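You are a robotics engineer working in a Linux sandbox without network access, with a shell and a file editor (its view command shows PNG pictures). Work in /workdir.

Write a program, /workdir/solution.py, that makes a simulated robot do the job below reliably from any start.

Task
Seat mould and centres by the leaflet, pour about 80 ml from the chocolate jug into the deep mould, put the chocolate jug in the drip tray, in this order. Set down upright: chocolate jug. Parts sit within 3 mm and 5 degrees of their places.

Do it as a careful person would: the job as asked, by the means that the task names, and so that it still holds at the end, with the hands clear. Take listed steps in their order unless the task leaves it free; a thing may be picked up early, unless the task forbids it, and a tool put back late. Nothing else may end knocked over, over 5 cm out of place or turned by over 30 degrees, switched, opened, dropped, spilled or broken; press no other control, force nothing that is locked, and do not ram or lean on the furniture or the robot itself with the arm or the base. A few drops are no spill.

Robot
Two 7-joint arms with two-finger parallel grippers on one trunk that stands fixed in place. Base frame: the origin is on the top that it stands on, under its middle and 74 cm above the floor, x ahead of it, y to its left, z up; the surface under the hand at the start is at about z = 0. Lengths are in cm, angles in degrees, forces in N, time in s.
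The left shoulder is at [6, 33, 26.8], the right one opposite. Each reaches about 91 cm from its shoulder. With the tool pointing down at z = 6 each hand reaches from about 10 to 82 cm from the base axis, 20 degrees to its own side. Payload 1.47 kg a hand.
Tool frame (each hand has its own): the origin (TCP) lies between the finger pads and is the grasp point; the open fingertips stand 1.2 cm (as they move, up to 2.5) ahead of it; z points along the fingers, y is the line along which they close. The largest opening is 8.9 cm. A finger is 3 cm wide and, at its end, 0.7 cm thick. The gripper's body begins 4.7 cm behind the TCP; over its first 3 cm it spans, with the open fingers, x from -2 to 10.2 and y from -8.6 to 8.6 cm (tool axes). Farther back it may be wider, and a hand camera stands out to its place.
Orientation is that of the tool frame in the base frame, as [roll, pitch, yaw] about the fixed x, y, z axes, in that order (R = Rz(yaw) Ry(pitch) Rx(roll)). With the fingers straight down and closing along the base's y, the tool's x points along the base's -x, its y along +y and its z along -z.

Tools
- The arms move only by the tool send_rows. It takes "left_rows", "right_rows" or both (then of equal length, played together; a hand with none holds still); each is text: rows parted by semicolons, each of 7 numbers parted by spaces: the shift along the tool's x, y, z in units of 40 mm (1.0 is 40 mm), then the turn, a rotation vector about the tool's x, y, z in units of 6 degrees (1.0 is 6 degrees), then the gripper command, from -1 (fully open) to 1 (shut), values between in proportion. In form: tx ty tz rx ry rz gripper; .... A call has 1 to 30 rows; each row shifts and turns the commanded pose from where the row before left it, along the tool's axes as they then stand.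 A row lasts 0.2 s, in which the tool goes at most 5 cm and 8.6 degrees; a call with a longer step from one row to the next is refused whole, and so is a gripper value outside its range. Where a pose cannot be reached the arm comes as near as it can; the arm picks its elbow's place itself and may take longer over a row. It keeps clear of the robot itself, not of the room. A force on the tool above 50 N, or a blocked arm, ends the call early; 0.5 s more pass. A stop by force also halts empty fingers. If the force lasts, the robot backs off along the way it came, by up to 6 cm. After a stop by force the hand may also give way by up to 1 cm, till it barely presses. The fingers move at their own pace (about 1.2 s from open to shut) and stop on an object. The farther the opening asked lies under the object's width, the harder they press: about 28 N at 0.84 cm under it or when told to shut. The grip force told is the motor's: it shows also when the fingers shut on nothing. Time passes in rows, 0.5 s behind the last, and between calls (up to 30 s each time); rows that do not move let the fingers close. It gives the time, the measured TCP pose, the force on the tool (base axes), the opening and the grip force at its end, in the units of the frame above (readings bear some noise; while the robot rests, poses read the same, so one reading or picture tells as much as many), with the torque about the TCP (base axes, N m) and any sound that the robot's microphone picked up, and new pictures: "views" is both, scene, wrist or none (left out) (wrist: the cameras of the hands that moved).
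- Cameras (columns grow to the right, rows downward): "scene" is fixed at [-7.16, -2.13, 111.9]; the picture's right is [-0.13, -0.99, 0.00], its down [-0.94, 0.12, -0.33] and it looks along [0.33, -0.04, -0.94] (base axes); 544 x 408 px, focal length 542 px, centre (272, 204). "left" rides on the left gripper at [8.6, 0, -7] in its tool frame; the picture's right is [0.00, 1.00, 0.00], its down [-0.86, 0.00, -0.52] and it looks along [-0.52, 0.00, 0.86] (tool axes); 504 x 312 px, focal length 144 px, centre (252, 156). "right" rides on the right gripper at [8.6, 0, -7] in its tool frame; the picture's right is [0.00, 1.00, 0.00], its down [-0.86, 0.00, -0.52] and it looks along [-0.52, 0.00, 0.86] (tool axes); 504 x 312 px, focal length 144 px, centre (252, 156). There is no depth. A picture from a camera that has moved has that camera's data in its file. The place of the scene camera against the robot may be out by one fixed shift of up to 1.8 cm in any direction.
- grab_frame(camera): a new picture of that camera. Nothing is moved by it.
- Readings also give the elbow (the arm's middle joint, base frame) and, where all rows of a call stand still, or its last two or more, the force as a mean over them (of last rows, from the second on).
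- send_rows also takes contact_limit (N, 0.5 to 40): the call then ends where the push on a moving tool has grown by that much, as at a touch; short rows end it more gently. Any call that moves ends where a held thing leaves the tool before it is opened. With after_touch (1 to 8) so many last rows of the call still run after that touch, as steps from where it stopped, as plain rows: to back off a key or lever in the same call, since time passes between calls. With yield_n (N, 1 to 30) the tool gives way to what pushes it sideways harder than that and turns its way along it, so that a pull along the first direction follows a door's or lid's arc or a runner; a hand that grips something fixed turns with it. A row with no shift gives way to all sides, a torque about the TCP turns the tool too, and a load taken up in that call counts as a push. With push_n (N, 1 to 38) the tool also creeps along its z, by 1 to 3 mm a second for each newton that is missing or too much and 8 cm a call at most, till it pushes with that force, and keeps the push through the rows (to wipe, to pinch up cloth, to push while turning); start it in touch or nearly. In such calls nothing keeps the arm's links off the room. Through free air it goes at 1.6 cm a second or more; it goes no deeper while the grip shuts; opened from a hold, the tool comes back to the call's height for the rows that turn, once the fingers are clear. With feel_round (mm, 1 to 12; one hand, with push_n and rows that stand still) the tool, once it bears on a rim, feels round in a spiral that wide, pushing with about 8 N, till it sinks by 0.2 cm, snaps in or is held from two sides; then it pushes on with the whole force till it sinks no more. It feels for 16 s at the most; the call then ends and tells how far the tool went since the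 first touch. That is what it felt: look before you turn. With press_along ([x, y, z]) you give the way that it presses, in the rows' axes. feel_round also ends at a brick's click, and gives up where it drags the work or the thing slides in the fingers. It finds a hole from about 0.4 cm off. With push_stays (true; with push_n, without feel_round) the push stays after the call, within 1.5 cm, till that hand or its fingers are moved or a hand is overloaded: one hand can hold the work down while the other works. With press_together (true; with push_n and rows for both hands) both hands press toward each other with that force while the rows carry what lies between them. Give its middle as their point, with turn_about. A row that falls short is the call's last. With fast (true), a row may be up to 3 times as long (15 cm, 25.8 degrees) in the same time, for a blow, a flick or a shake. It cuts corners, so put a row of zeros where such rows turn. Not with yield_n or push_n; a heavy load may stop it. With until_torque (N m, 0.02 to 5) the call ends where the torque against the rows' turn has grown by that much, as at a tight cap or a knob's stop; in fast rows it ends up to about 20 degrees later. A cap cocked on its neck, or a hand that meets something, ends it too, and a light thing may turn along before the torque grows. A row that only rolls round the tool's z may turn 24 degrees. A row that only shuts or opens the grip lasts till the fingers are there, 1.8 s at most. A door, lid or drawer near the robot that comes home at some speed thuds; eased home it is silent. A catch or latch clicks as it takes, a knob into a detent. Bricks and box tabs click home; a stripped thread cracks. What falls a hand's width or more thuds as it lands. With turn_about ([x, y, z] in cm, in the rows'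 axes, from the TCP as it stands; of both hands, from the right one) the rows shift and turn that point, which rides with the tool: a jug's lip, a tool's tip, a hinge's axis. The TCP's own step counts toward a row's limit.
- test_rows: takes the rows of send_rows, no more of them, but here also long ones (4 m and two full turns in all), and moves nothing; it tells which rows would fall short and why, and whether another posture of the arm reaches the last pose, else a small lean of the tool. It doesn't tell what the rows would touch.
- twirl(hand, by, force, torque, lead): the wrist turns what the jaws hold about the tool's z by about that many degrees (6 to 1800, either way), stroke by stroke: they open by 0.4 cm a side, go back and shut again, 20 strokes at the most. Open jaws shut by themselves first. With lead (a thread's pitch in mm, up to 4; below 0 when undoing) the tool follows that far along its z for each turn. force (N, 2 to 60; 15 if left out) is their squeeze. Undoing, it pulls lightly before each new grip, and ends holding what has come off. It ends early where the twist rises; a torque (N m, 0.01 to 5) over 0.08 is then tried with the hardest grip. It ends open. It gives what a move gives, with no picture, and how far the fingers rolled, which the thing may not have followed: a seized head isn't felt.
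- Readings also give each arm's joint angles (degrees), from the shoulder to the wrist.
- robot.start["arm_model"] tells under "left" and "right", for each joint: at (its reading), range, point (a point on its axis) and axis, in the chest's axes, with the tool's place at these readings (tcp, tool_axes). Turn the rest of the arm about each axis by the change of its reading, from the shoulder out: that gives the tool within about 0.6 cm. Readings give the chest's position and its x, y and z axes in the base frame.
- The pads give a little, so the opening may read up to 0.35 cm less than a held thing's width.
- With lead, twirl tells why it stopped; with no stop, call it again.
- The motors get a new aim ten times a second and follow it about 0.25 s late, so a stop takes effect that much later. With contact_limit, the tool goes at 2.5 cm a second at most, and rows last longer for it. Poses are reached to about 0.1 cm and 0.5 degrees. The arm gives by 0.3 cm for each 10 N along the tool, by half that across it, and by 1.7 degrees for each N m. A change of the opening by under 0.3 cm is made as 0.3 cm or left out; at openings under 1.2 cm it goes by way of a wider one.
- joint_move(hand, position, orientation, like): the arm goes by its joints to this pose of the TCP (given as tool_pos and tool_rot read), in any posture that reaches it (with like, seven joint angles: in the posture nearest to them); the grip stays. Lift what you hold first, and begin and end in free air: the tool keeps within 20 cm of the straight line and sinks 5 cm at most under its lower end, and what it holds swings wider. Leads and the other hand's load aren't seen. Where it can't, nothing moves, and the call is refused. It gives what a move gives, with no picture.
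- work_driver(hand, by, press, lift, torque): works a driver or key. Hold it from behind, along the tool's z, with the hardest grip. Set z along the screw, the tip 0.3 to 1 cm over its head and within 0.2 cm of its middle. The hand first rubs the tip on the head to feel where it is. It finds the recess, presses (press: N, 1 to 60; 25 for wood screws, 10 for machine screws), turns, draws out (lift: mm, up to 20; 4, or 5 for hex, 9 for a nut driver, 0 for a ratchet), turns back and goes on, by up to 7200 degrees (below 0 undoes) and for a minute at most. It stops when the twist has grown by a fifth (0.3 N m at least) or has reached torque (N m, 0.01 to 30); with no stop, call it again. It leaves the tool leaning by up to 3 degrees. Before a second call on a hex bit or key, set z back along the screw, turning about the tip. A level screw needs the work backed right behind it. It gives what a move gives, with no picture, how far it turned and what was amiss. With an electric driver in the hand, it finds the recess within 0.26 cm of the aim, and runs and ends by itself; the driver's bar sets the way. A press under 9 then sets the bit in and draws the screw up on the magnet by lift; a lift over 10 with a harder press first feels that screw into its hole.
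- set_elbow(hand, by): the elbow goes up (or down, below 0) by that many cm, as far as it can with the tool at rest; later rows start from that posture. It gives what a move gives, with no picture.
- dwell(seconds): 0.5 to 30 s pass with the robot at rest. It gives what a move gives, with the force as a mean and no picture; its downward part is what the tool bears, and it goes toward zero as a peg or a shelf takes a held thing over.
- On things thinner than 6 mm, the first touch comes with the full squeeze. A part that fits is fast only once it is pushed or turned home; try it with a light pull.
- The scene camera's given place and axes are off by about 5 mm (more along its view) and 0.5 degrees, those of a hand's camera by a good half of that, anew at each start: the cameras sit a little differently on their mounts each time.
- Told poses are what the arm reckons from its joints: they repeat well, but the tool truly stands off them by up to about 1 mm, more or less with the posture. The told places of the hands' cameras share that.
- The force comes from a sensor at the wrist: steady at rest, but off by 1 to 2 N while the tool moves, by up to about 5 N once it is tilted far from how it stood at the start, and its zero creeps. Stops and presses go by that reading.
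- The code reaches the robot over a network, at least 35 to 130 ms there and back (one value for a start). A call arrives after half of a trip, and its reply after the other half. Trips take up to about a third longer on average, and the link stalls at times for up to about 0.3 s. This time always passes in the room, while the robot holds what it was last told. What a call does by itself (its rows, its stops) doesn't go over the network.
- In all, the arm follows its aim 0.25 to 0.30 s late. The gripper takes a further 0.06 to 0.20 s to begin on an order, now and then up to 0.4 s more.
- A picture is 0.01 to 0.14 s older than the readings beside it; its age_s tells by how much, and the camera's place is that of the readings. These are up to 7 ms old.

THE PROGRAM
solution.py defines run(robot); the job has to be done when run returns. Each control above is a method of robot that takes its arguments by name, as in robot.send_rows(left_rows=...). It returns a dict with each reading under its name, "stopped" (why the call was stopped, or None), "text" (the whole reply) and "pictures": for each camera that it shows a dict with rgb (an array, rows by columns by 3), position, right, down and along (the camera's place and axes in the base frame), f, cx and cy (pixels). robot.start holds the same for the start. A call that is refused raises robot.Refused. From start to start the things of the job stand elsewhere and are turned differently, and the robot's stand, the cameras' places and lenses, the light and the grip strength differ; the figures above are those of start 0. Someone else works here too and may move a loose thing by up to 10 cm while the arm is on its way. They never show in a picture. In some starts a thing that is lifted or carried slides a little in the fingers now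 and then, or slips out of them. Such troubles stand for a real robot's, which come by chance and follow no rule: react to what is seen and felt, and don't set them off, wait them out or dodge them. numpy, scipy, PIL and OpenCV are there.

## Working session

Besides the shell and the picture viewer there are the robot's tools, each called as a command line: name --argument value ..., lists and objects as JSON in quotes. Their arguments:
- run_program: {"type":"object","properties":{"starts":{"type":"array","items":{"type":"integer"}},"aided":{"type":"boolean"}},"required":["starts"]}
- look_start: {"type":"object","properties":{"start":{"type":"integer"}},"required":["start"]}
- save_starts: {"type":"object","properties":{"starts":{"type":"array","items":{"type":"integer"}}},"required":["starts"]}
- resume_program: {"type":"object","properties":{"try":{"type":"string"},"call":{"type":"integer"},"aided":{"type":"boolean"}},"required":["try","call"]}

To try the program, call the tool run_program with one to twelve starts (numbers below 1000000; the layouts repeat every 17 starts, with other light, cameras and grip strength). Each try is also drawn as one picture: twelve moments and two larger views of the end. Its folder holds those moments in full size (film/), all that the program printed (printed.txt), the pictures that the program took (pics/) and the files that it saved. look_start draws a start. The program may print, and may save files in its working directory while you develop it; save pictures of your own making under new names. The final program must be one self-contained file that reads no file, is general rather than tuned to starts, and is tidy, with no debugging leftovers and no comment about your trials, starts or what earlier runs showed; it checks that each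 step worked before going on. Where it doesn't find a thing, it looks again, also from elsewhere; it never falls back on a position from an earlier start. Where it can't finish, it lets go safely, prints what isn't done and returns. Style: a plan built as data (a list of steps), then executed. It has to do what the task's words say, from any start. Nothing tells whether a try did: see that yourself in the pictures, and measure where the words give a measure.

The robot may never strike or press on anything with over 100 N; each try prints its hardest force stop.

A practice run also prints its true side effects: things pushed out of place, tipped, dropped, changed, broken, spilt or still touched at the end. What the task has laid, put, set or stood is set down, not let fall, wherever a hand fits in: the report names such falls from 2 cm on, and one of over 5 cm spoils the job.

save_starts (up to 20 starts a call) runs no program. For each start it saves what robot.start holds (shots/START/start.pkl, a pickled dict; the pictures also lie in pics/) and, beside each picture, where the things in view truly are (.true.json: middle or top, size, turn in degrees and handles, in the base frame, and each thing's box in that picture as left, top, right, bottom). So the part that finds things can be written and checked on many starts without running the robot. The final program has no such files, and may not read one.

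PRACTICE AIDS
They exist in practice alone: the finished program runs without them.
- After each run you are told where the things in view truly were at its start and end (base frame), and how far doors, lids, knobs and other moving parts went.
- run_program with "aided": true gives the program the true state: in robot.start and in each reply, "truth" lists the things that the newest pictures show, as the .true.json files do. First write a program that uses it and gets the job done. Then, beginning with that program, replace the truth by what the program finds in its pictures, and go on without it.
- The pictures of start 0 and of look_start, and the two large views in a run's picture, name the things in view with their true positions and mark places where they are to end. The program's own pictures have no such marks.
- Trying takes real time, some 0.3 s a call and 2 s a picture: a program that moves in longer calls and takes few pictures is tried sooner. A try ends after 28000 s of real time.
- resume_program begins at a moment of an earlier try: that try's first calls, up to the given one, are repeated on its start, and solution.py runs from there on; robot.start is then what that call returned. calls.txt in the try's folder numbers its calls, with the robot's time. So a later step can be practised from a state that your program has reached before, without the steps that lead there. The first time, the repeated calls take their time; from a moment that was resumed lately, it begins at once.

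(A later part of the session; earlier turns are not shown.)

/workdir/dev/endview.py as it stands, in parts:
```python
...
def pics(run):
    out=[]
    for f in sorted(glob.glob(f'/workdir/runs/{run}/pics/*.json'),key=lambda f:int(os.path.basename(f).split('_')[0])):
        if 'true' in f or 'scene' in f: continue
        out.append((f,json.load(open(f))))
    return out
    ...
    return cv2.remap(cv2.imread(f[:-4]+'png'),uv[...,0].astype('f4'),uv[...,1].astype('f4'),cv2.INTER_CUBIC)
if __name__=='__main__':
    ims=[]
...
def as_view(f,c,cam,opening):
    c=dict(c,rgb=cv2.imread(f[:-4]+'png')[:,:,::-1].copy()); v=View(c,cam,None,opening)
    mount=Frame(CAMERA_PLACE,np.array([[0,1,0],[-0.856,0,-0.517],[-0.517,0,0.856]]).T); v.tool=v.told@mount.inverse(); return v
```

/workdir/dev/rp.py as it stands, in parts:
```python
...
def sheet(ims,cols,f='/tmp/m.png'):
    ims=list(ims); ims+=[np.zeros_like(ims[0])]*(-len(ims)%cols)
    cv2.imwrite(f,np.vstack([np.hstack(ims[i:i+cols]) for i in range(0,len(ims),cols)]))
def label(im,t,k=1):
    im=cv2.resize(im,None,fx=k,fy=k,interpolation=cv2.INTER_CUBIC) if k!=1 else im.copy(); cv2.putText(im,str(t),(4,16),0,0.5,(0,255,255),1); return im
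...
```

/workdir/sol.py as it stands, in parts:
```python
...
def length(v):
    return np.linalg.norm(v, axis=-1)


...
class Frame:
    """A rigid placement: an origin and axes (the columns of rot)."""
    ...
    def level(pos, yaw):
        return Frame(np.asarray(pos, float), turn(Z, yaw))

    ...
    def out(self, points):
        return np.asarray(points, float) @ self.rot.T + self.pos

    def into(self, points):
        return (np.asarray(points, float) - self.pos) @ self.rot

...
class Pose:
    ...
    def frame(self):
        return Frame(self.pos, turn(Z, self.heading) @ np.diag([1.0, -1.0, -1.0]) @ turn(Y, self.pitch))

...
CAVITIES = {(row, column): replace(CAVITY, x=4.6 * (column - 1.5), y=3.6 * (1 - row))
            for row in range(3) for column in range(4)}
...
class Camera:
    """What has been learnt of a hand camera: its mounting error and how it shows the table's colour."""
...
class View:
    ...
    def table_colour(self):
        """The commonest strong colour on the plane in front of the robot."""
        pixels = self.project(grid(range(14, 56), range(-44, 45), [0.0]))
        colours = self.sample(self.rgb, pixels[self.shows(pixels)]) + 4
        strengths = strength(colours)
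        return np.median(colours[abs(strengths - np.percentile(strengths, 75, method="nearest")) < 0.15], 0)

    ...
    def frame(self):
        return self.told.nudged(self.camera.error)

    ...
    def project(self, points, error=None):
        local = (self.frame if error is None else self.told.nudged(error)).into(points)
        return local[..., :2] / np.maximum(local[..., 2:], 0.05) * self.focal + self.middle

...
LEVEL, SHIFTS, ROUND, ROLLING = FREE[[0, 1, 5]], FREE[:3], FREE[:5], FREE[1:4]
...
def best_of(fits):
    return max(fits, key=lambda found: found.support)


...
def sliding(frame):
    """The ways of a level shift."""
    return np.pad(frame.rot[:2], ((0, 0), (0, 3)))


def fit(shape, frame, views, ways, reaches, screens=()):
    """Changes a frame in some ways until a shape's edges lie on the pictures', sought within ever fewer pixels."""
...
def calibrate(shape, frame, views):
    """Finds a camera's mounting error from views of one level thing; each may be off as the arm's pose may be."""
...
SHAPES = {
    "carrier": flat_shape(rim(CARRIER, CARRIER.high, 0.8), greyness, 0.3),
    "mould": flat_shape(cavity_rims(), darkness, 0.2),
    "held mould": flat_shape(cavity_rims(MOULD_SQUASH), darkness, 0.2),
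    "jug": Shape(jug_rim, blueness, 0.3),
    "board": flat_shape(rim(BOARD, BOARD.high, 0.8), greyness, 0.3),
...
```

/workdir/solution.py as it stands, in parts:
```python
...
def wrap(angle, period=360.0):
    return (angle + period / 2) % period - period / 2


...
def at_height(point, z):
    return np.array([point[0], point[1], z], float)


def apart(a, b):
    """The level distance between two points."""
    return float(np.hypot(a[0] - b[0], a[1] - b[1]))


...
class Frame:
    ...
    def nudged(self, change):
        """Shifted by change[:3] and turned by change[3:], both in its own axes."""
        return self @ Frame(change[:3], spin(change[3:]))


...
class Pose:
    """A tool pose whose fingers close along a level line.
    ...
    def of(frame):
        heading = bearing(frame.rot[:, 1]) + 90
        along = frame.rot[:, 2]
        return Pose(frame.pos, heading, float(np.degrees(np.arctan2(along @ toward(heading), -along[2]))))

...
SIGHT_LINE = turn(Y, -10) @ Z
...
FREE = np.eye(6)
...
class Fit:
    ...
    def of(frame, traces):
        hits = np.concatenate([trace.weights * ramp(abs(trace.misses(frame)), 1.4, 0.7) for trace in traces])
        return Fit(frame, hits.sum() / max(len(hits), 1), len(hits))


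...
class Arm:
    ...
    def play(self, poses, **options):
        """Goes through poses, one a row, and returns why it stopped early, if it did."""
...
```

View /tmp/m.png

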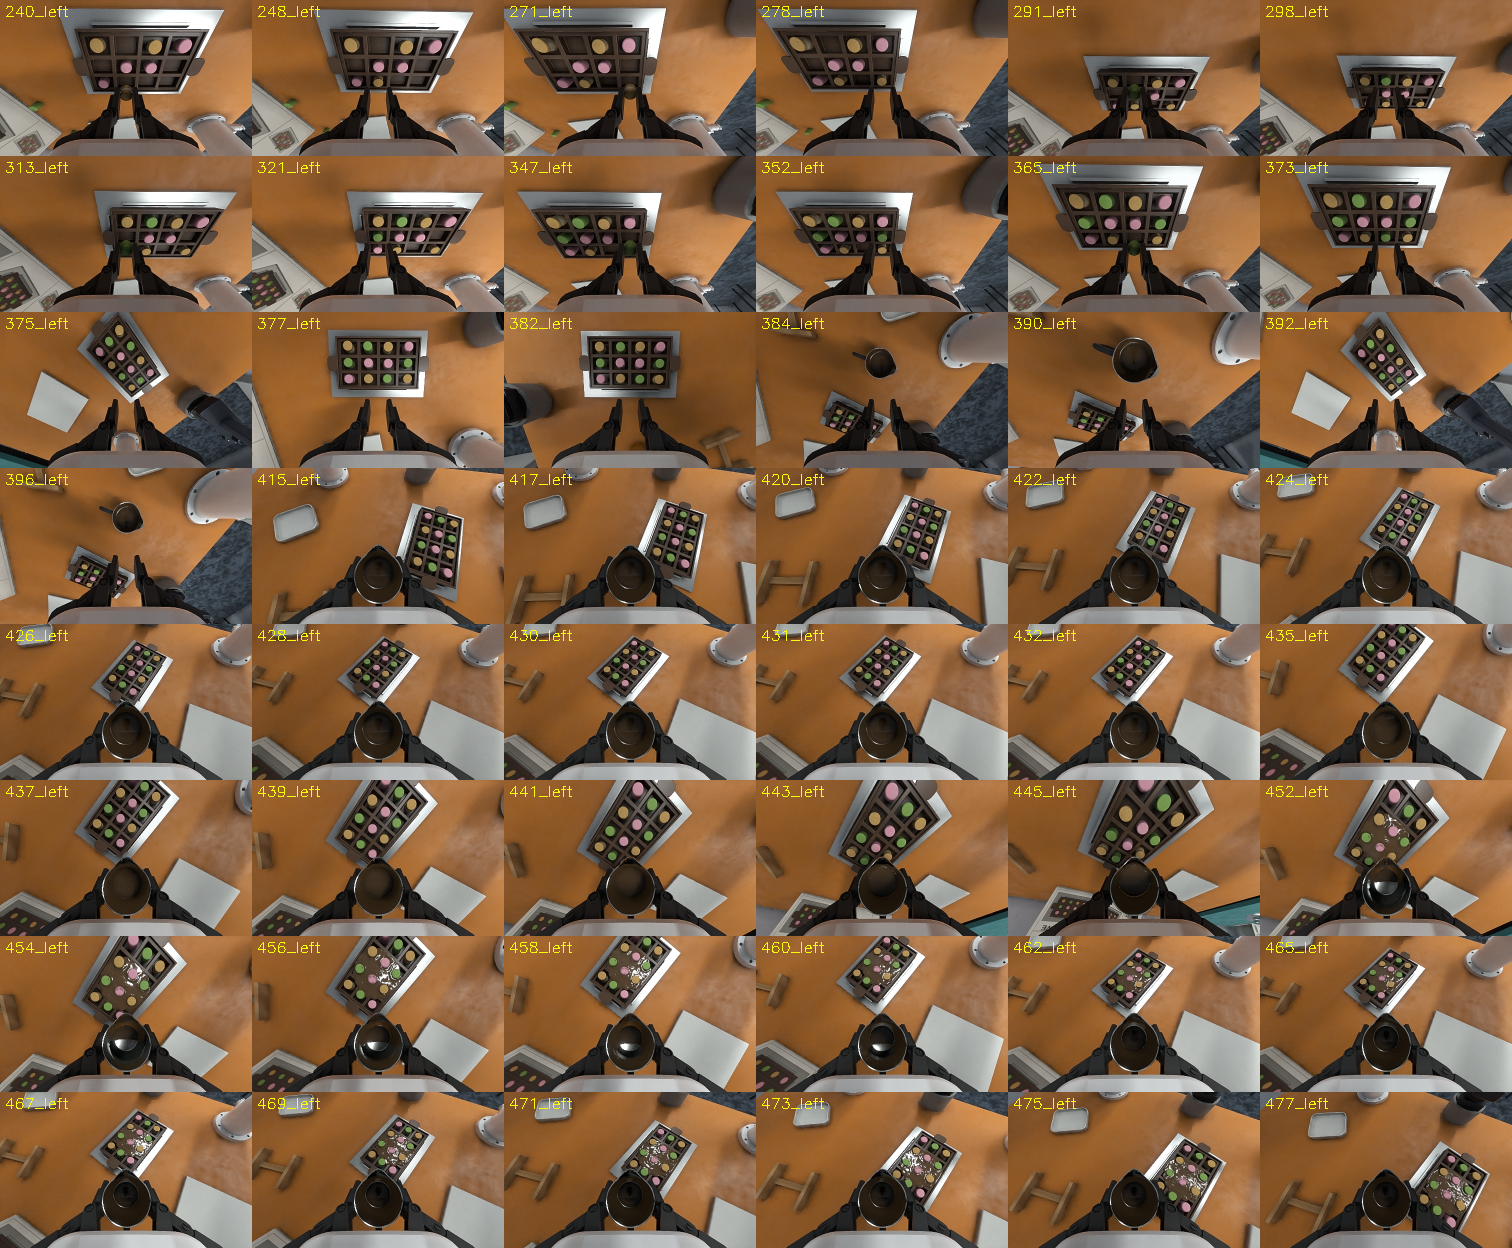

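```bash
cd /workdir && cat > dev/own2.py <<'EOF'
"""seat errors from a run's own pictures: own2.py RUN START x y pic pic ..."""
from endview import *
P={os.path.basename(f)[:-5]:(f,c) for f,c in pics(f'{sys.argv[1]}_start{sys.argv[2]}')}; x,y=map(float,sys.argv[3:5])
cam=Camera(); V=[as_view(*P[n],cam,2.7) for n in sys.argv[5:]]
cam.table=np.median([v.table_colour() for v in V],0)
F=best_of(fit(SHAPES['mould'],Frame.level([x,y,0.55],yaw),V[:1],LEVEL,(6,3,2)) for yaw in range(0,180,4)).frame
C=calibrate(SHAPES['carrier'],Frame.level([x,y,0],F.yaw),V); print('carrier',C.frame.pos,C.frame.yaw,C.support,'cam',cam.error)
A=fit(SHAPES['mould'],F,V,LEVEL,(4,3,2)); print('mould',A.frame.pos,A.frame.yaw,A.support)
E=[];ims=[]
for n,v in zip(sys.argv[5:],V):
    M=fit(SHAPES['mould'],A.frame,[v],LEVEL,(3,2,2)); e=[]
    for k,p in CAVITIES.items():
        f=Frame.level(M.frame.out([p.x,p.y,p.low+1]),0)
        g=fit(SHAPES['seated centre'],f,[v],sliding(f),(4,2.5,2)); e.append([*(M.frame.into(g.frame.pos)[:2]-(p.x,p.y)),g.support])
    E.append(e); print(n,M.frame.pos,f'{M.frame.yaw:.1f} {M.support:.2f}')
    gx,gy=np.meshgrid(np.arange(-11,11,1/32),np.arange(7,-7,-1/32)); uv=v.project(M.frame.out(np.stack([gx,gy,0*gx+2.39],-1))).astype('f4')
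    im=cv2.convertScaleAbs(cv2.remap(np.ascontiguousarray(v.rgb[:,:,::-1]),uv[...,0],uv[...,1],cv2.INTER_CUBIC),alpha=1.3)
    for p in CAVITIES.values(): cv2.circle(im,(int((p.x+11)*32),int((7-p.y)*32)),33,(255,255,0),1,cv2.LINE_AA)
    ims.append(label(im,n))
E=np.array(E)
for i,(k,p) in enumerate(CAVITIES.items()):
    m=E[:,i,:2].mean(0); w=A.frame.out([p.x+m[0],p.y+m[1],0]); c=C.frame.into(w)[:2]-(p.x,p.y)
    print(k,w[:2],' | '.join(str(e) for e in E[:,i]),f'vs mould {length(m):.2f} vs carrier {length(c):.2f}')
sheet(ims,2)
EOF
./py dev/own2.py 065 999983 28.1 4.3 377_left 382_left 373_left 375_left
```

```text
carrier [28.26  4.06  0.  ] 167.84565528909397 0.9126077205824672 cam [-0.1  -0.12  0.07  0.3   0.08  0.63]
mould [28.16  4.18  0.55] 167.87531083415348 0.8644991503635117
377_left [28.16  4.23  0.55] 167.9 0.89
382_left [28.13  4.2   0.55] 167.9 0.95
373_left [28.2   4.14  0.55] 168.0 0.83
375_left [28.17  4.12  0.55] 167.9 0.95
(0, 0) [34.09 -0.96] [0.01 0.18 1.  ] | [0.03 0.17 1.  ] | [0.03 0.18 0.96] | [0.02 0.18 1.  ] vs mould 0.18 vs carrier 0.15
(0, 1) [29.72  0.03] [-0.11  0.13  1.  ] | [-0.06  0.14  1.  ] | [-0.09  0.13  1.  ] | [-0.09  0.13  1.  ] vs mould 0.16 vs carrier 0.04
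(0, 2) [25.28  1.14] [-0.11 -0.    1.  ] | [-0.12 -0.04  1.  ] | [-0.11 -0.01  1.  ] | [-0.12 -0.01  1.  ] vs mould 0.12 vs carrier 0.12
(0, 3) [20.71  1.99] [-0.09  0.09  1.  ] | [-0.08  0.1   0.97] | [-0.06  0.11  1.  ] | [-0.04  0.12  1.  ] vs mould 0.13 vs carrier 0.05
(1, 0) [34.88  2.59] [-0.02  0.15  1.  ] | [-0.    0.15  1.  ] | [0.   0.15 1.  ] | [-0.    0.15  1.  ] vs mould 0.15 vs carrier 0.12
(1, 1) [30.37  3.62] [0.   0.07 0.98] | [0.02 0.1  1.  ] | [0.03 0.11 0.99] | [0.03 0.07 1.  ] vs mould 0.09 vs carrier 0.14
(1, 2) [25.98  4.64] [-0.06 -0.01  1.  ] | [-0.07  0.02  0.98] | [-0.06  0.03  0.99] | [-0.07 -0.01  1.  ] vs mould 0.07 vs carrier 0.10
(1, 3) [21.5   5.54] [-0.12  0.09  1.  ] | [-0.11  0.07  1.  ] | [-0.08  0.06  0.99] | [-0.07  0.08  0.94] vs mould 0.12 vs carrier 0.03
(2, 0) [35.69  6.17] [-0.05  0.06  1.  ] | [-0.03  0.1   0.98] | [-0.02  0.1   0.95] | [-0.05  0.05  0.98] vs mould 0.08 vs carrier 0.09
(2, 1) [31.18  7.12] [-0.01  0.09  1.  ] | [-0.03  0.11  1.  ] | [-0.04  0.08  0.93] | [-0.04  0.08  1.  ] vs mould 0.10 vs carrier 0.09
(2, 2) [26.84  8.  ] [-0.21  0.15  1.  ] | [-0.2   0.17  1.  ] | [-0.19  0.15  1.  ] | [-0.2   0.12  1.  ] vs mould 0.25 vs carrier 0.10
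(2, 3) [22.21  9.02] [-0.06  0.14  1.  ] | [-0.08  0.15  1.  ] | [-0.04  0.1   1.  ] | [-0.05  0.11  1.  ] vs mould 0.14 vs carrier 0.06
```

View /tmp/m.png

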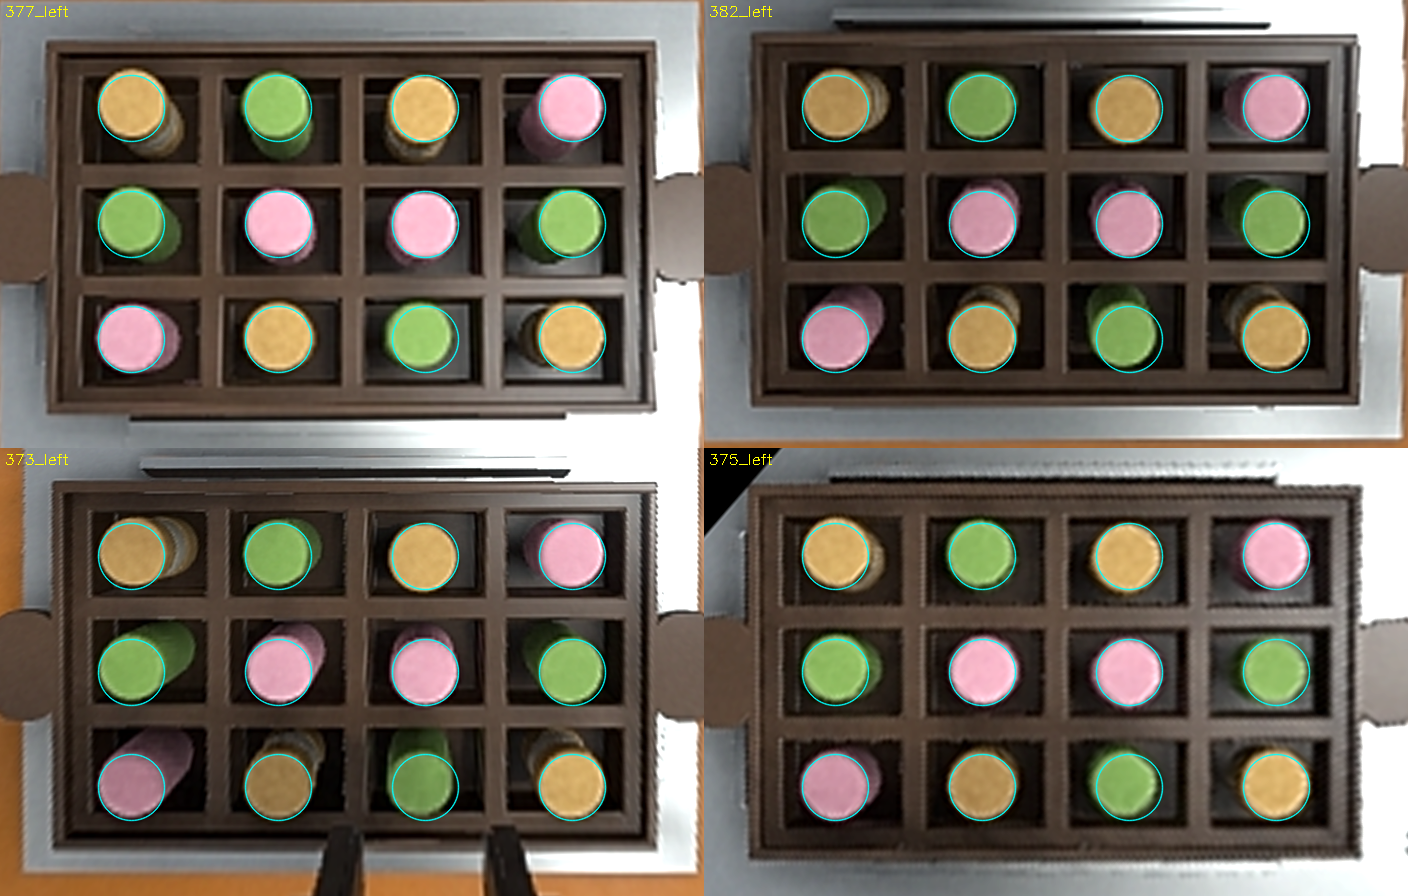

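```bash
cd /workdir && sed -n 1429,1446p solution.py && sed -n 1875,1956p solution.py && cat > dev/own3.py <<'EOF'
"""seat errors of whole unaided runs from the two check views: own3.py RUN [RUN ...]"""
from endview import *
from multiprocessing import Pool
def one(d):
    run=os.path.basename(d); P=pics(run); cand=[]
    for f,c in P:
        v=as_view(f,c,Camera(),2.7); p=Pose.of(v.tool)
        if abs(p.pitch-25)<1.0:
            way=v.tool.rot@SIGHT_LINE; t=(2.55-v.told.pos[2])/way[2]
            if abs(t-18)<1.5: cand.append((f,c,v.told.pos+t*way,p.heading))
    pairs=[(a,b) for a,b in zip(cand,cand[1:]) if apart(a[2],b[2])<2 and abs(wrap(a[3]-b[3]))>170]
    if not pairs: return run,None
    a,b=pairs[-1]; same=a[0].split('_')[-1]==b[0].split('_')[-1]
    cams=[Camera(),Camera()]; cams[1]=cams[0] if same else cams[1]
    V=[as_view(x[0],x[1],cam,2.7) for x,cam in zip((a,b),cams)]
    for cam in set(cams):
        hand=(a,b)[cams.index(cam)][0].split('_')[-1]
        cam.table=np.median([as_view(f,c,Camera(),8.89).table_colour() for f,c in [x for x in P if x[0].endswith(hand)][:4]],0)
    mid=at_height((a[2]+b[2])/2,0); E=[]; play=[]
    if same:
        C=calibrate(SHAPES['carrier'],Frame.level(mid,a[3]+90),V)
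    for v in V:
        F=best_of(fit(SHAPES['mould'],Frame.level(at_height(mid,.55),a[3]+90),[v],LEVEL if same else FREE,r) for r in((6,3,2,2),(3,2,2))); M=F.frame
        K=fit(SHAPES['carrier'],M.nudged(-.55*FREE[2]),[v],LEVEL,(4,3,2)).frame; e=[]
        for k,p in CAVITIES.items():
            f=Frame(M.out([p.x,p.y,p.low+1]),M.rot); g=fit(SHAPES['seated centre'],f,[v],sliding(f),(4,2.5,2))
            e.append([*(M.into(g.frame.pos)[:2]-(p.x,p.y)),*(K.into(g.frame.pos)[:2]-(p.x,p.y)),g.support])
        E.append(e); play.append([*M.into(K.pos)[:2],wrap(K.yaw-M.yaw)])
    E=np.array(E); m=E.mean(0)
    return run,(length(m[:,:2]),length(m[:,2:4]),length((m[:,:2]+m[:,2:4])/2),np.mean(play,0),length(E[0,:,:2]-E[1,:,:2]).max(),E[...,4].min(),same)
if __name__=='__main__':
    D=[d for r in sys.argv[1:] for d in sorted(glob.glob(f'/workdir/runs/{r}_start*'))]
    for run,r in Pool(4).map(one,D):
        if r is None: print(run,'no pair'); continue
        print(f'{run:18s} mould max {r[0].max():.2f} mean {r[0].mean():.2f} | carrier max {r[1].max():.2f} mean {r[1].mean():.2f} | halfway max {r[2].max():.2f} | play {r[3]} | views differ {r[4]:.2f} least support {r[5]:.2f} same hand {r[6]}')
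EOF
./py dev/own3.py 064 065
```

```text
    def observe(self, point, distance, heading=None, pitch=10.0, arms=None):
        """Looks at a point from about that distance, heading and pitch; at pitch 10 straight from above."""
        options = []
        for arm, farther, turned, tipped in itertools.product(arms or self.arms, (0, 6, 14), range(-180, 180, 20),
                                                              (0, -15, 15, 30)):
            facing = turned + (arm.azimuth(point) if heading is None else heading)
            pose = pose_with(CAMERA_PLACE + (distance + farther) * SIGHT_LINE, point, facing, pitch + tipped)
            cost = farther / 3 + abs(tipped) / 10 + abs(turned) / (150 if heading is None else 40)
            options.append((cost + arm.unhandiness(point), arm, pose))
        feasible = ((arm, pose) for _, arm, pose in sorted(options, key=lambda option: option[0])
                    if arm.room([pose.frame]) > TRAVEL_ROOM + 0.5 and arm.effort(pose) < 1.6)
        for arm, pose in itertools.islice(feasible, 6):
            with suppress(Blocked):
                arm.go(pose)
                return arm.look()
        raise Blocked(f"no hand can look at {np.round(point)}")

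    def uses(self, arm, pose):
def mould_grip(mould, turned, pitch):
    """Astride the two long dividers, just short of the middle, with the fingertips on the cavities' floor."""
    heading, slant = mould.yaw + turned, np.radians(pitch)
    height = CAVITY.low + 0.55 * np.cos(slant) + FINGER_WIDTH / 2 * np.sin(slant)
    place = mould.out(height * Z - 2.15 * toward(turned))
    return pose_with((0, 0, fingertip(OPENINGS["mould"]) - 0.55), place, heading, pitch)


def mould_seat(bench, turned):
    return bench["carrier"].frame @ SEATED @ Frame.level(np.zeros(3), turned)


def mould_is_seated(bench, view):
    mould = bench["mould"]
    if not bench.measure(bench["carrier"], [view]):
        return False
    off = mould_seat(bench, 0).inverse() @ mould.frame
    if apart(off.pos, (0, 0)) > 0.22 or abs(off.pos[2]) > 0.35 or abs(wrap(off.yaw, 180)) > 2 or off.tilt > 2:
        return False
    mould.frame = Frame.level(at_height(mould.frame.pos, CARRIER.high), mould.frame.yaw)
    middle = mould.frame.inverse() @ mould_seat(bench, 0)
    bench.mould_play = np.array([*middle.pos[:2], wrap(middle.yaw, 180)]) @ LEVEL
    return True


def mould_ways(bench):
    mould = bench["mould"]
    touching = (mould, bench["carrier"], bench["rest"], TABLE)
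    for arm, turned, pitch in itertools.product(bench.arms, (0, 180), (0, 10, 20)):
        grip = mould_grip(mould.frame, turned, pitch)
        toil = arm.toil(grip, OPENINGS["mould"], touching) + pitch / 12
        for seat_turned in (0, 180) if toil < np.inf else ():
            goal = mould_grip(mould_seat(bench, seat_turned), turned, pitch)
            twisting = abs(arm.twist(goal) - arm.twist(grip)) / 100
            yield toil + arm.toil(goal, OPENINGS["mould"], touching) + twisting, arm, grip, turned, seat_turned


def measure_hold(bench, arm):
    """Looks how the mould sits in the hand."""
    if not bench.measure(arm.held, [arm.look()], FREE, (14, 8, 5, 3, 2)):
        raise Setback("the mould does not sit in the hand as it should")
    arm.take(arm.held)


def seat_mould(bench):
    mould = bench["mould"]
    if mould_is_seated(bench, bench.locate("mould")):
        return
    bench.locate("carrier", 26)
    way = bench.choose(mould_ways(bench))
    if not way:
        raise Setback("the mould is out of reach")
    arm, grip, turned, seat_turned = way
    arm.grip(OPENINGS["mould"])
    arm.go(grip.raised(HOVER + 1), [grip])
    bench.check_place("mould", arm.look())
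    grip = mould_grip(mould.frame, turned, grip.pitch)
    if not arm.feel(grip.raised(-0.5), 3.0, 2.4) or arm.frame.pos[2] > grip.pos[2] + 0.5:
        raise Setback("the fingers did not find the cavities' floor")
    arm.rise(0.22, CREEP)
    arm.grip(0.0)
    arm.take(mould)
    lift(arm)
    measure_hold(bench, arm)

    seat_frame = mould_seat(bench, seat_turned)
    bring(arm, holding_at(seat_frame, arm.hold))
    measure_hold(bench, arm)
    lower(arm, holding_at(seat_frame, arm.hold), 7.0, 1.1)
    arm.let_go(OPENINGS["mould"])
    arm.rise(HOVER, GENTLE)
    if not mould_is_seated(bench, bench.locate("mould")):
        raise Setback("the mould does not sit squarely on the carrier")


# ---------------------------------------------------------------- the centres

PINCHES = {"marshmallow": 1.97, "marzipan": 1.93, "biscuit": 1.92}  # openings that hold a centre and leave no dent
RELEASE = 2.7  # an opening that just frees a centre
TIPS = fingertip(2.0)
HELD_STANDING = np.array([0.0, 0.0, TIPS + 0.3])  # held by its top, so that the fingers stay above the dividers
SEAT_TOLERANCE, SEAT_SUPPORT = 0.16, 0.6
064_start5045      mould max 0.19 mean 0.10 | carrier max 0.19 mean 0.10 | halfway max 0.19 | play [ 0.   -0.02  0.27] | views differ 0.06 least support 0.77 same hand True
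064_start5046      mould max 0.43 mean 0.32 | carrier max 0.62 mean 0.33 | halfway max 0.52 | play [ 0.13 -0.15 -0.42] | views differ 1.01 least support 0.12 same hand True
064_start5047 no pair
064_start5048      mould max 0.17 mean 0.11 | carrier max 0.15 mean 0.07 | halfway max 0.15 | play [ 0.03 -0.07  0.14] | views differ 0.04 least support 0.94 same hand True
064_start5049 no pair
064_start5050      mould max 0.16 mean 0.08 | carrier max 0.18 mean 0.09 | halfway max 0.14 | play [0.08 0.03 0.22] | views differ 0.05 least support 0.92 same hand True
064_start5051      mould max 0.17 mean 0.10 | carrier max 0.12 mean 0.08 | halfway max 0.14 | play [ 0.01 -0.04 -0.1 ] | views differ 0.06 least support 0.95 same hand True
064_start5052      mould max 0.16 mean 0.10 | carrier max 0.17 mean 0.11 | halfway max 0.16 | play [-0.05 -0.02  0.24] | views differ 0.06 least support 0.89 same hand True
064_start5053      mould max 0.17 mean 0.11 | carrier max 0.16 mean 0.09 | halfway max 0.15 | play [ 0.04 -0.05  0.3 ] | views differ 0.10 least support 0.93 same hand True
064_start5054      mould max 0.13 mean 0.08 | carrier max 0.21 mean 0.12 | halfway max 0.16 | play [0.07 0.08 0.13] | views differ 0.04 least support 0.94 same hand True
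064_start5055      mould max 0.11 mean 0.07 | carrier max 0.20 mean 0.10 | halfway max 0.15 | play [ 0.09 -0.03  0.44] | views differ 0.06 least support 0.92 same hand True
064_start5057      mould max 0.16 mean 0.09 | carrier max 0.14 mean 0.08 | halfway max 0.15 | play [0.01 0.01 0.13] | views differ 0.06 least support 0.80 same hand True
065_start123456    mould max 0.13 mean 0.09 | carrier max 0.15 mean 0.09 | halfway max 0.14 | play [ 0.04 -0.02 -0.39] | views differ 0.05 least support 0.94 same hand True
065_start400017    mould max 0.17 mean 0.07 | carrier max 0.15 mean 0.10 | halfway max 0.13 | play [ 0.09  0.08 -0.18] | views differ 0.06 least support 0.90 same hand True
065_start5056      mould max 0.13 mean 0.07 | carrier max 0.16 mean 0.07 | halfway max 0.13 | play [ 0.04 -0.05 -0.43] | views differ 0.08 least support 0.84 same hand True
065_start5058      mould max 0.18 mean 0.10 | carrier max 0.13 mean 0.09 | halfway max 0.15 | play [-0.   -0.05 -0.23] | views differ 0.07 least support 0.94 same hand True
065_start5059      mould max 0.15 mean 0.07 | carrier max 0.18 mean 0.08 | halfway max 0.15 | play [ 0.03 -0.03  0.34] | views differ 0.06 least support 0.77 same hand True
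065_start5060 no pair
065_start5061      mould max 0.15 mean 0.09 | carrier max 0.13 mean 0.08 | halfway max 0.11 | play [ 0.06 -0.06 -0.19] | views differ 0.05 least support 0.88 same hand True
065_start654321    mould max 0.16 mean 0.10 | carrier max 0.15 mean 0.07 | halfway max 0.12 | play [-0.07  0.08 -0.13] | views differ 0.06 least support 0.81 same hand True
065_start812345 no pair
065_start999983    mould max 0.25 mean 0.14 | carrier max 0.16 mean 0.11 | halfway max 0.16 | play [ 0.14 -0.12 -0.04] | views differ 0.06 least support 0.97 same hand True
```

```bash
cd /workdir && cat > dev/own4.py <<'EOF'
"""seat errors from the last views that show all twelve centres before the pour: own4.py run_start ..."""
from endview import *
from multiprocessing import Pool
def one(run):
    P=pics(run); good=[]; cams={}
    for h in('left','right'):
        cams[h]=Camera(); cams[h].table=np.median([as_view(f,c,Camera(),8.89).table_colour() for f,c in [x for x in P if h in os.path.basename(x[0])][:4]],0)
    for f,c in P[len(P)//2:]:
        v=as_view(f,c,cams['left' if 'left' in os.path.basename(f) else 'right'],2.7); way=v.tool.rot@SIGHT_LINE
        if way[2]>-.8: continue
        t=(2.55-v.told.pos[2])/way[2]; aim=at_height(v.told.pos+t*way,.55); p=Pose.of(v.tool)
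        if min(abs(t-d) for d in(18,24,32))>.7 or min(abs(p.pitch-q) for q in(10,25,40,55))>.7: continue
        F=best_of(fit(SHAPES['mould'],Frame.level(aim,p.heading+90+d),[v],LEVEL,(6,3,2)) for d in range(-80,100,20))
        F=fit(SHAPES['mould'],F.frame,[v],FREE,(3,2,2))
        if F.support<.7: continue
        M=F.frame; K=fit(SHAPES['carrier'],M.nudged(-.55*FREE[2]),[v],LEVEL,(4,3,2)).frame; e=[]
        if good and abs(wrap(M.yaw-good[0][1].yaw))>90: M=M@Frame.level(np.zeros(3),180); K=K@Frame.level(np.zeros(3),180)
        for p in CAVITIES.values():
            s=Frame(M.out([p.x,p.y,p.low+1]),M.rot); g=fit(SHAPES['seated centre'],s,[v],sliding(s),(4,2.5,2))
            e.append([*(M.into(g.frame.pos)[:2]-(p.x,p.y)),*(K.into(g.frame.pos)[:2]-(p.x,p.y)),g.support])
        e=np.array(e)
        if e[:,4].min()>.6: good.append((os.path.basename(f)[:-5],M,e,v))
    if not good: return run+' none',None
    good=good[-2:]; m=np.mean([g[2] for g in good],0); n,M,_,v=good[-1]
    gx,gy=np.meshgrid(np.arange(-11,11,1/22),np.arange(7,-7,-1/22)); uv=v.project(M.out(np.stack([gx,gy,0*gx+2.39],-1))).astype('f4')
    im=cv2.convertScaleAbs(cv2.remap(np.ascontiguousarray(v.rgb[:,:,::-1]),uv[...,0],uv[...,1],cv2.INTER_CUBIC),alpha=1.3)
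    for p in CAVITIES.values(): cv2.circle(im,(int((p.x+11)*22),int((7-p.y)*22)),23,(255,255,0),1,cv2.LINE_AA)
    return f'{run} {[g[0] for g in good]} mould max {length(m[:,:2]).max():.2f} carrier max {length(m[:,2:4]).max():.2f} differ {length(good[0][2][:,:2]-good[-1][2][:,:2]).max():.2f}',label(im,f'{run} {n}')
if __name__=='__main__':
    R=Pool(4).map(one,sys.argv[1:])
    for t,_ in R: print(t)
    sheet([i for _,i in R if i is not None],3)
EOF
./py dev/own4.py 064_start5046 064_start5047 064_start5049 065_start5060 065_start812345 065_start999983
```

```text
064_start5046 ['530_left', '539_left'] mould max 0.15 carrier max 0.19 differ 0.04
064_start5047 ['437_left', '452_left'] mould max 0.15 carrier max 0.13 differ 0.14
064_start5049 ['454_left', '466_left'] mould max 0.23 carrier max 0.18 differ 0.08
065_start5060 ['386_right', '400_left'] mould max 0.18 carrier max 0.19 differ 0.06
065_start812345 ['612_left', '666_left'] mould max 0.13 carrier max 0.16 differ 0.02
065_start999983 ['382_left', '392_left'] mould max 0.29 carrier max 0.22 differ 0.06
```

View /tmp/m.png

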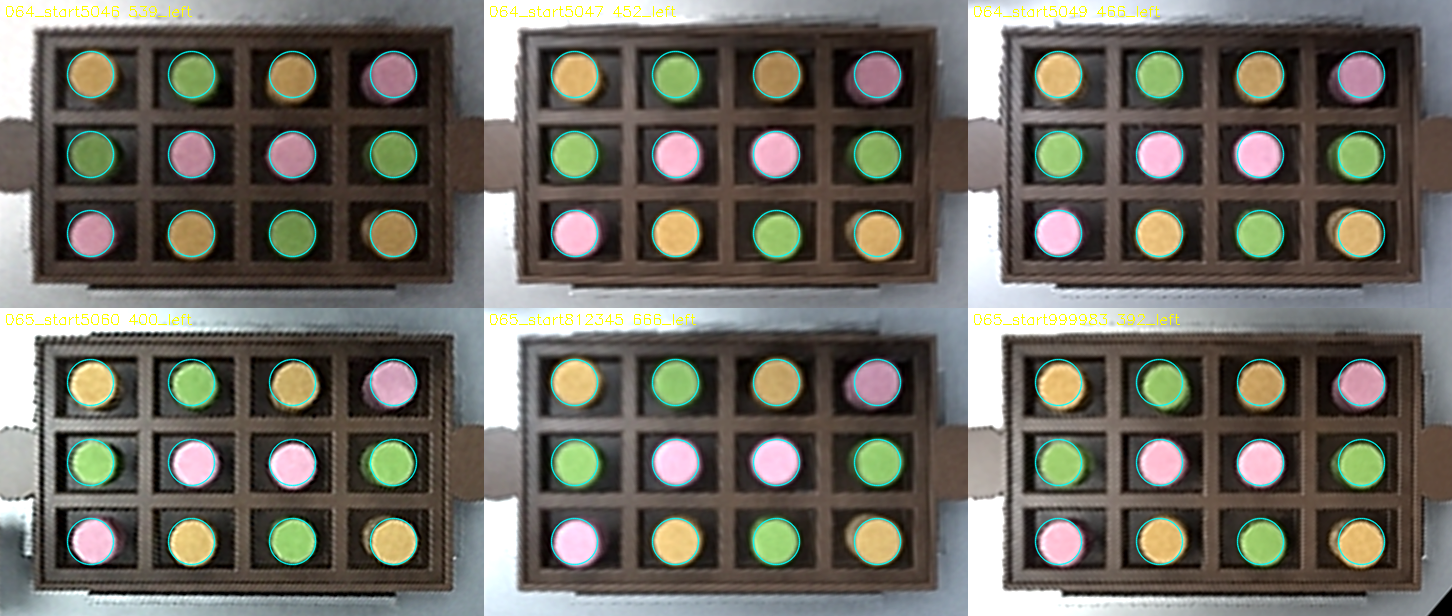

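```bash
cd /workdir; for d in runs/064_start* runs/065_start*; do echo "== $(basename $d) $(tail -1 $d/calls.txt)"; cat $d/printed.txt; done; cat src/90_plan.py
```

```text
== 064_start5045 532 816.4 s joint_move
About 83 of 97 ml are poured.
All done.
== 064_start5046 609 964.1 s joint_move
seat a marzipan centre in row 3, place 3: the left arm was stopped: stopped in row 6 (left hand): the held thing left the tool; the commanded pose is now the measured one
seat a marzipan centre in row 3, place 3: the marzipan centre is not to be seen where it was
About 83 of 97 ml are poured.
All done.
== 064_start5047 509 790.1 s joint_move
seat a marshmallow centre in row 2, place 2: the marshmallow centre is no longer where it was
seat a marshmallow centre in row 2, place 2: the marshmallow centre is not to be seen where it was
About 75 of 94 ml are poured.
All done.
== 064_start5048 676 1045.2 s joint_move
pour 80 ml into the mould: the jug has slid in the hand
pour 80 ml into the mould: the jug has slid in the hand
stand the jug in the drip tray: the jug has slid in the hand
stand the jug in the drip tray: the jug has slid in the hand
About 74 of 97 ml are poured.
All done.
== 064_start5049 564 867.7 s joint_move
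seat a biscuit centre in row 1, place 1: the biscuit centre is not where it should be between the fingers
seat a biscuit centre in row 1, place 1: the biscuit centre is not to be seen where it was
About 85 of 98 ml are poured.
All done.
== 064_start5050 487 760.4 s joint_move
About 80 of 98 ml are poured.
All done.
== 064_start5051 692 1040.5 s joint_move
seat a marzipan centre in row 2, place 1: the left arm was stopped: stopped in row 9 (left hand): the held thing left the tool; the commanded pose is now the measured one
seat a marzipan centre in row 2, place 1: the marzipan centre is not to be seen where it was
stand the jug in the drip tray: the jug has slid in the hand
stand the jug in the drip tray: the jug has slid in the hand
About 82 of 96 ml are poured.
All done.
== 064_start5052 687 1116.1 s joint_move
pour 80 ml into the mould: the jug has slid in the hand
About 77 of 95 ml are poured.
All done.
== 064_start5053 472 709.5 s joint_move
About 82 of 94 ml are poured.
All done.
== 064_start5054 461 716.1 s joint_move
seat a marshmallow centre in row 2, place 3: the marshmallow centre is no longer where it was
seat a marshmallow centre in row 2, place 3: the marshmallow centre is not to be seen where it was
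About 76 of 99 ml are poured.
All done.
== 064_start5055 626 1021.2 s joint_move
seat a marshmallow centre in row 1, place 4: the marshmallow centre is no longer where it was
seat a marshmallow centre in row 1, place 4: the marshmallow centre is not to be seen where it was
About 74 of 97 ml are poured.
All done.
== 064_start5057 501 788.1 s joint_move
About 77 of 96 ml are poured.
All done.
== 065_start123456 520 814.0 s joint_move
seat a biscuit centre in row 1, place 3: the biscuit centre is not to be seen where it was
About 82 of 96 ml are poured.
All done.
== 065_start400017 553 834.0 s joint_move
seat a biscuit centre in row 3, place 4: the left arm was stopped: stopped in row 7 (left hand): the held thing left the tool; the commanded pose is now the measured one
seat a biscuit centre in row 3, place 4: the biscuit centre is not to be seen where it was
seat a marzipan centre in row 3, place 3: the left arm was stopped: stopped in row 1 (left hand): the held thing left the tool; the commanded pose is now the measured one
About 71 of 94 ml are poured.
All done.
== 065_start5056 551 832.8 s joint_move
seat a marshmallow centre in row 2, place 2: the marshmallow centre is no longer where it was
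seat a marshmallow centre in row 2, place 2: the marshmallow centre is not to be seen where it was
pour 80 ml into the mould: the jug has slid in the hand
About 79 of 98 ml are poured.
All done.
== 065_start5058 456 698.5 s joint_move
About 80 of 95 ml are poured.
All done.
== 065_start5059 531 841.7 s joint_move
seat a marzipan centre in row 1, place 2: the marzipan centre is not where it should be between the fingers
seat a marzipan centre in row 1, place 2: the marzipan centre is not to be seen where it was
About 77 of 96 ml are poured.
All done.
== 065_start5060 467 689.5 s joint_move
seat a biscuit centre in row 1, place 1: the biscuit centre is no longer where it was
seat a biscuit centre in row 1, place 1: the biscuit centre is not to be seen where it was
About 78 of 98 ml are poured.
All done.
== 065_start5061 541 854.2 s joint_move
seat a marzipan centre in row 2, place 4: the left arm was stopped: stopped in row 1 (left hand): the held thing left the tool; the commanded pose is now the measured one
stand the jug in the drip tray: the jug has slid in the hand
About 88 of 101 ml are poured.
All done.
== 065_start654321 550 829.1 s joint_move
seat a marzipan centre in row 3, place 3: the marzipan centre is no longer where it was
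seat a marzipan centre in row 3, place 3: the marzipan centre is not to be seen where it was
seat a marzipan centre in row 3, place 3: the right arm was stopped: stopped in row 1 (right hand): the held thing left the tool; the commanded pose is now the measured one
About 84 of 97 ml are poured.
All done.
== 065_start812345 775 1238.2 s joint_move
seat a biscuit centre in row 1, place 1: the biscuit centre is not where it should be between the fingers
seat a biscuit centre in row 3, place 4: the biscuit is not in the left hand
seat a biscuit centre in row 3, place 4: a finger met something by the biscuit centre
pour 80 ml into the mould: the jug has slid in the hand
pour 80 ml into the mould: the jug has slid in the hand
stand the jug in the drip tray: the jug has slid in the hand
stand the jug in the drip tray: the jug has slid in the hand
About 78 of 97 ml are poured.
All done.
== 065_start999983 467 707.0 s joint_move
About 76 of 97 ml are poured.
All done.
# ---------------------------------------------------------------- the plan

AMOUNT = 80.0


@dataclass(frozen=True)
class Step:
    text: str
    action: object
    arguments: tuple = ()
    attempts: int = 4


def clear_hands(bench):
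    for arm in bench.arms:
        arm.withdraw()
        arm.go_home()


def preparation(bench):
    return [Step("find the things on the table", survey),
            *(Step(f"check the {arm.hand} camera", calibrate_camera, (arm,)) for arm in bench.arms),
            Step("read the leaflet", study_leaflet)]


def job(bench):
    return [Step("seat the mould on the carrier", seat_mould, attempts=6),
            *(Step(f"seat a {kind} centre in row {row + 1}, place {column + 1}", seat_centre, (kind, (row, column)), 20)
              for (row, column), kind in bench.recipe),
            Step("check that all centres are seated", check_centres, attempts=12),
            Step(f"pour {AMOUNT:.0f} ml into the mould", pour, (AMOUNT, 6.0), 10),
            Step("stand the jug in the drip tray", stand_jug_in_tray, attempts=10),
            Step("check the amount and top it up if need be", pour, (AMOUNT, 9.0), 6),
            Step("check that the jug is in the drip tray", stand_jug_in_tray, attempts=10)]


def carry_out(bench, step):
    """Tries a step, freeing the hands after each setback, and returns whether it worked."""
    for _ in range(step.attempts):
        try:
            step.action(bench, *step.arguments)
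            return True
        except (Setback, ValueError, LookupError) as setback:  # the last two where a picture gives nothing to go by
            print(f"{step.text}: {setback}")
            if isinstance(setback, Blocked):
                bench.rule_out_last_choice()
            recover(bench)
    return False


def execute(bench, plan):
    """Carries out steps in their order and returns those that are left undone."""
    return list(itertools.dropwhile(lambda step: carry_out(bench, step), plan))


def run(robot):
    bench = Bench(robot)
    undone = execute(bench, preparation(bench))
    undone = undone + job(bench) if undone else execute(bench, job(bench))
    undone += execute(bench, [Step("take the hands clear", clear_hands)])
    print("Not done: " + "; ".join(step.text for step in undone) if undone else "All done.")
```

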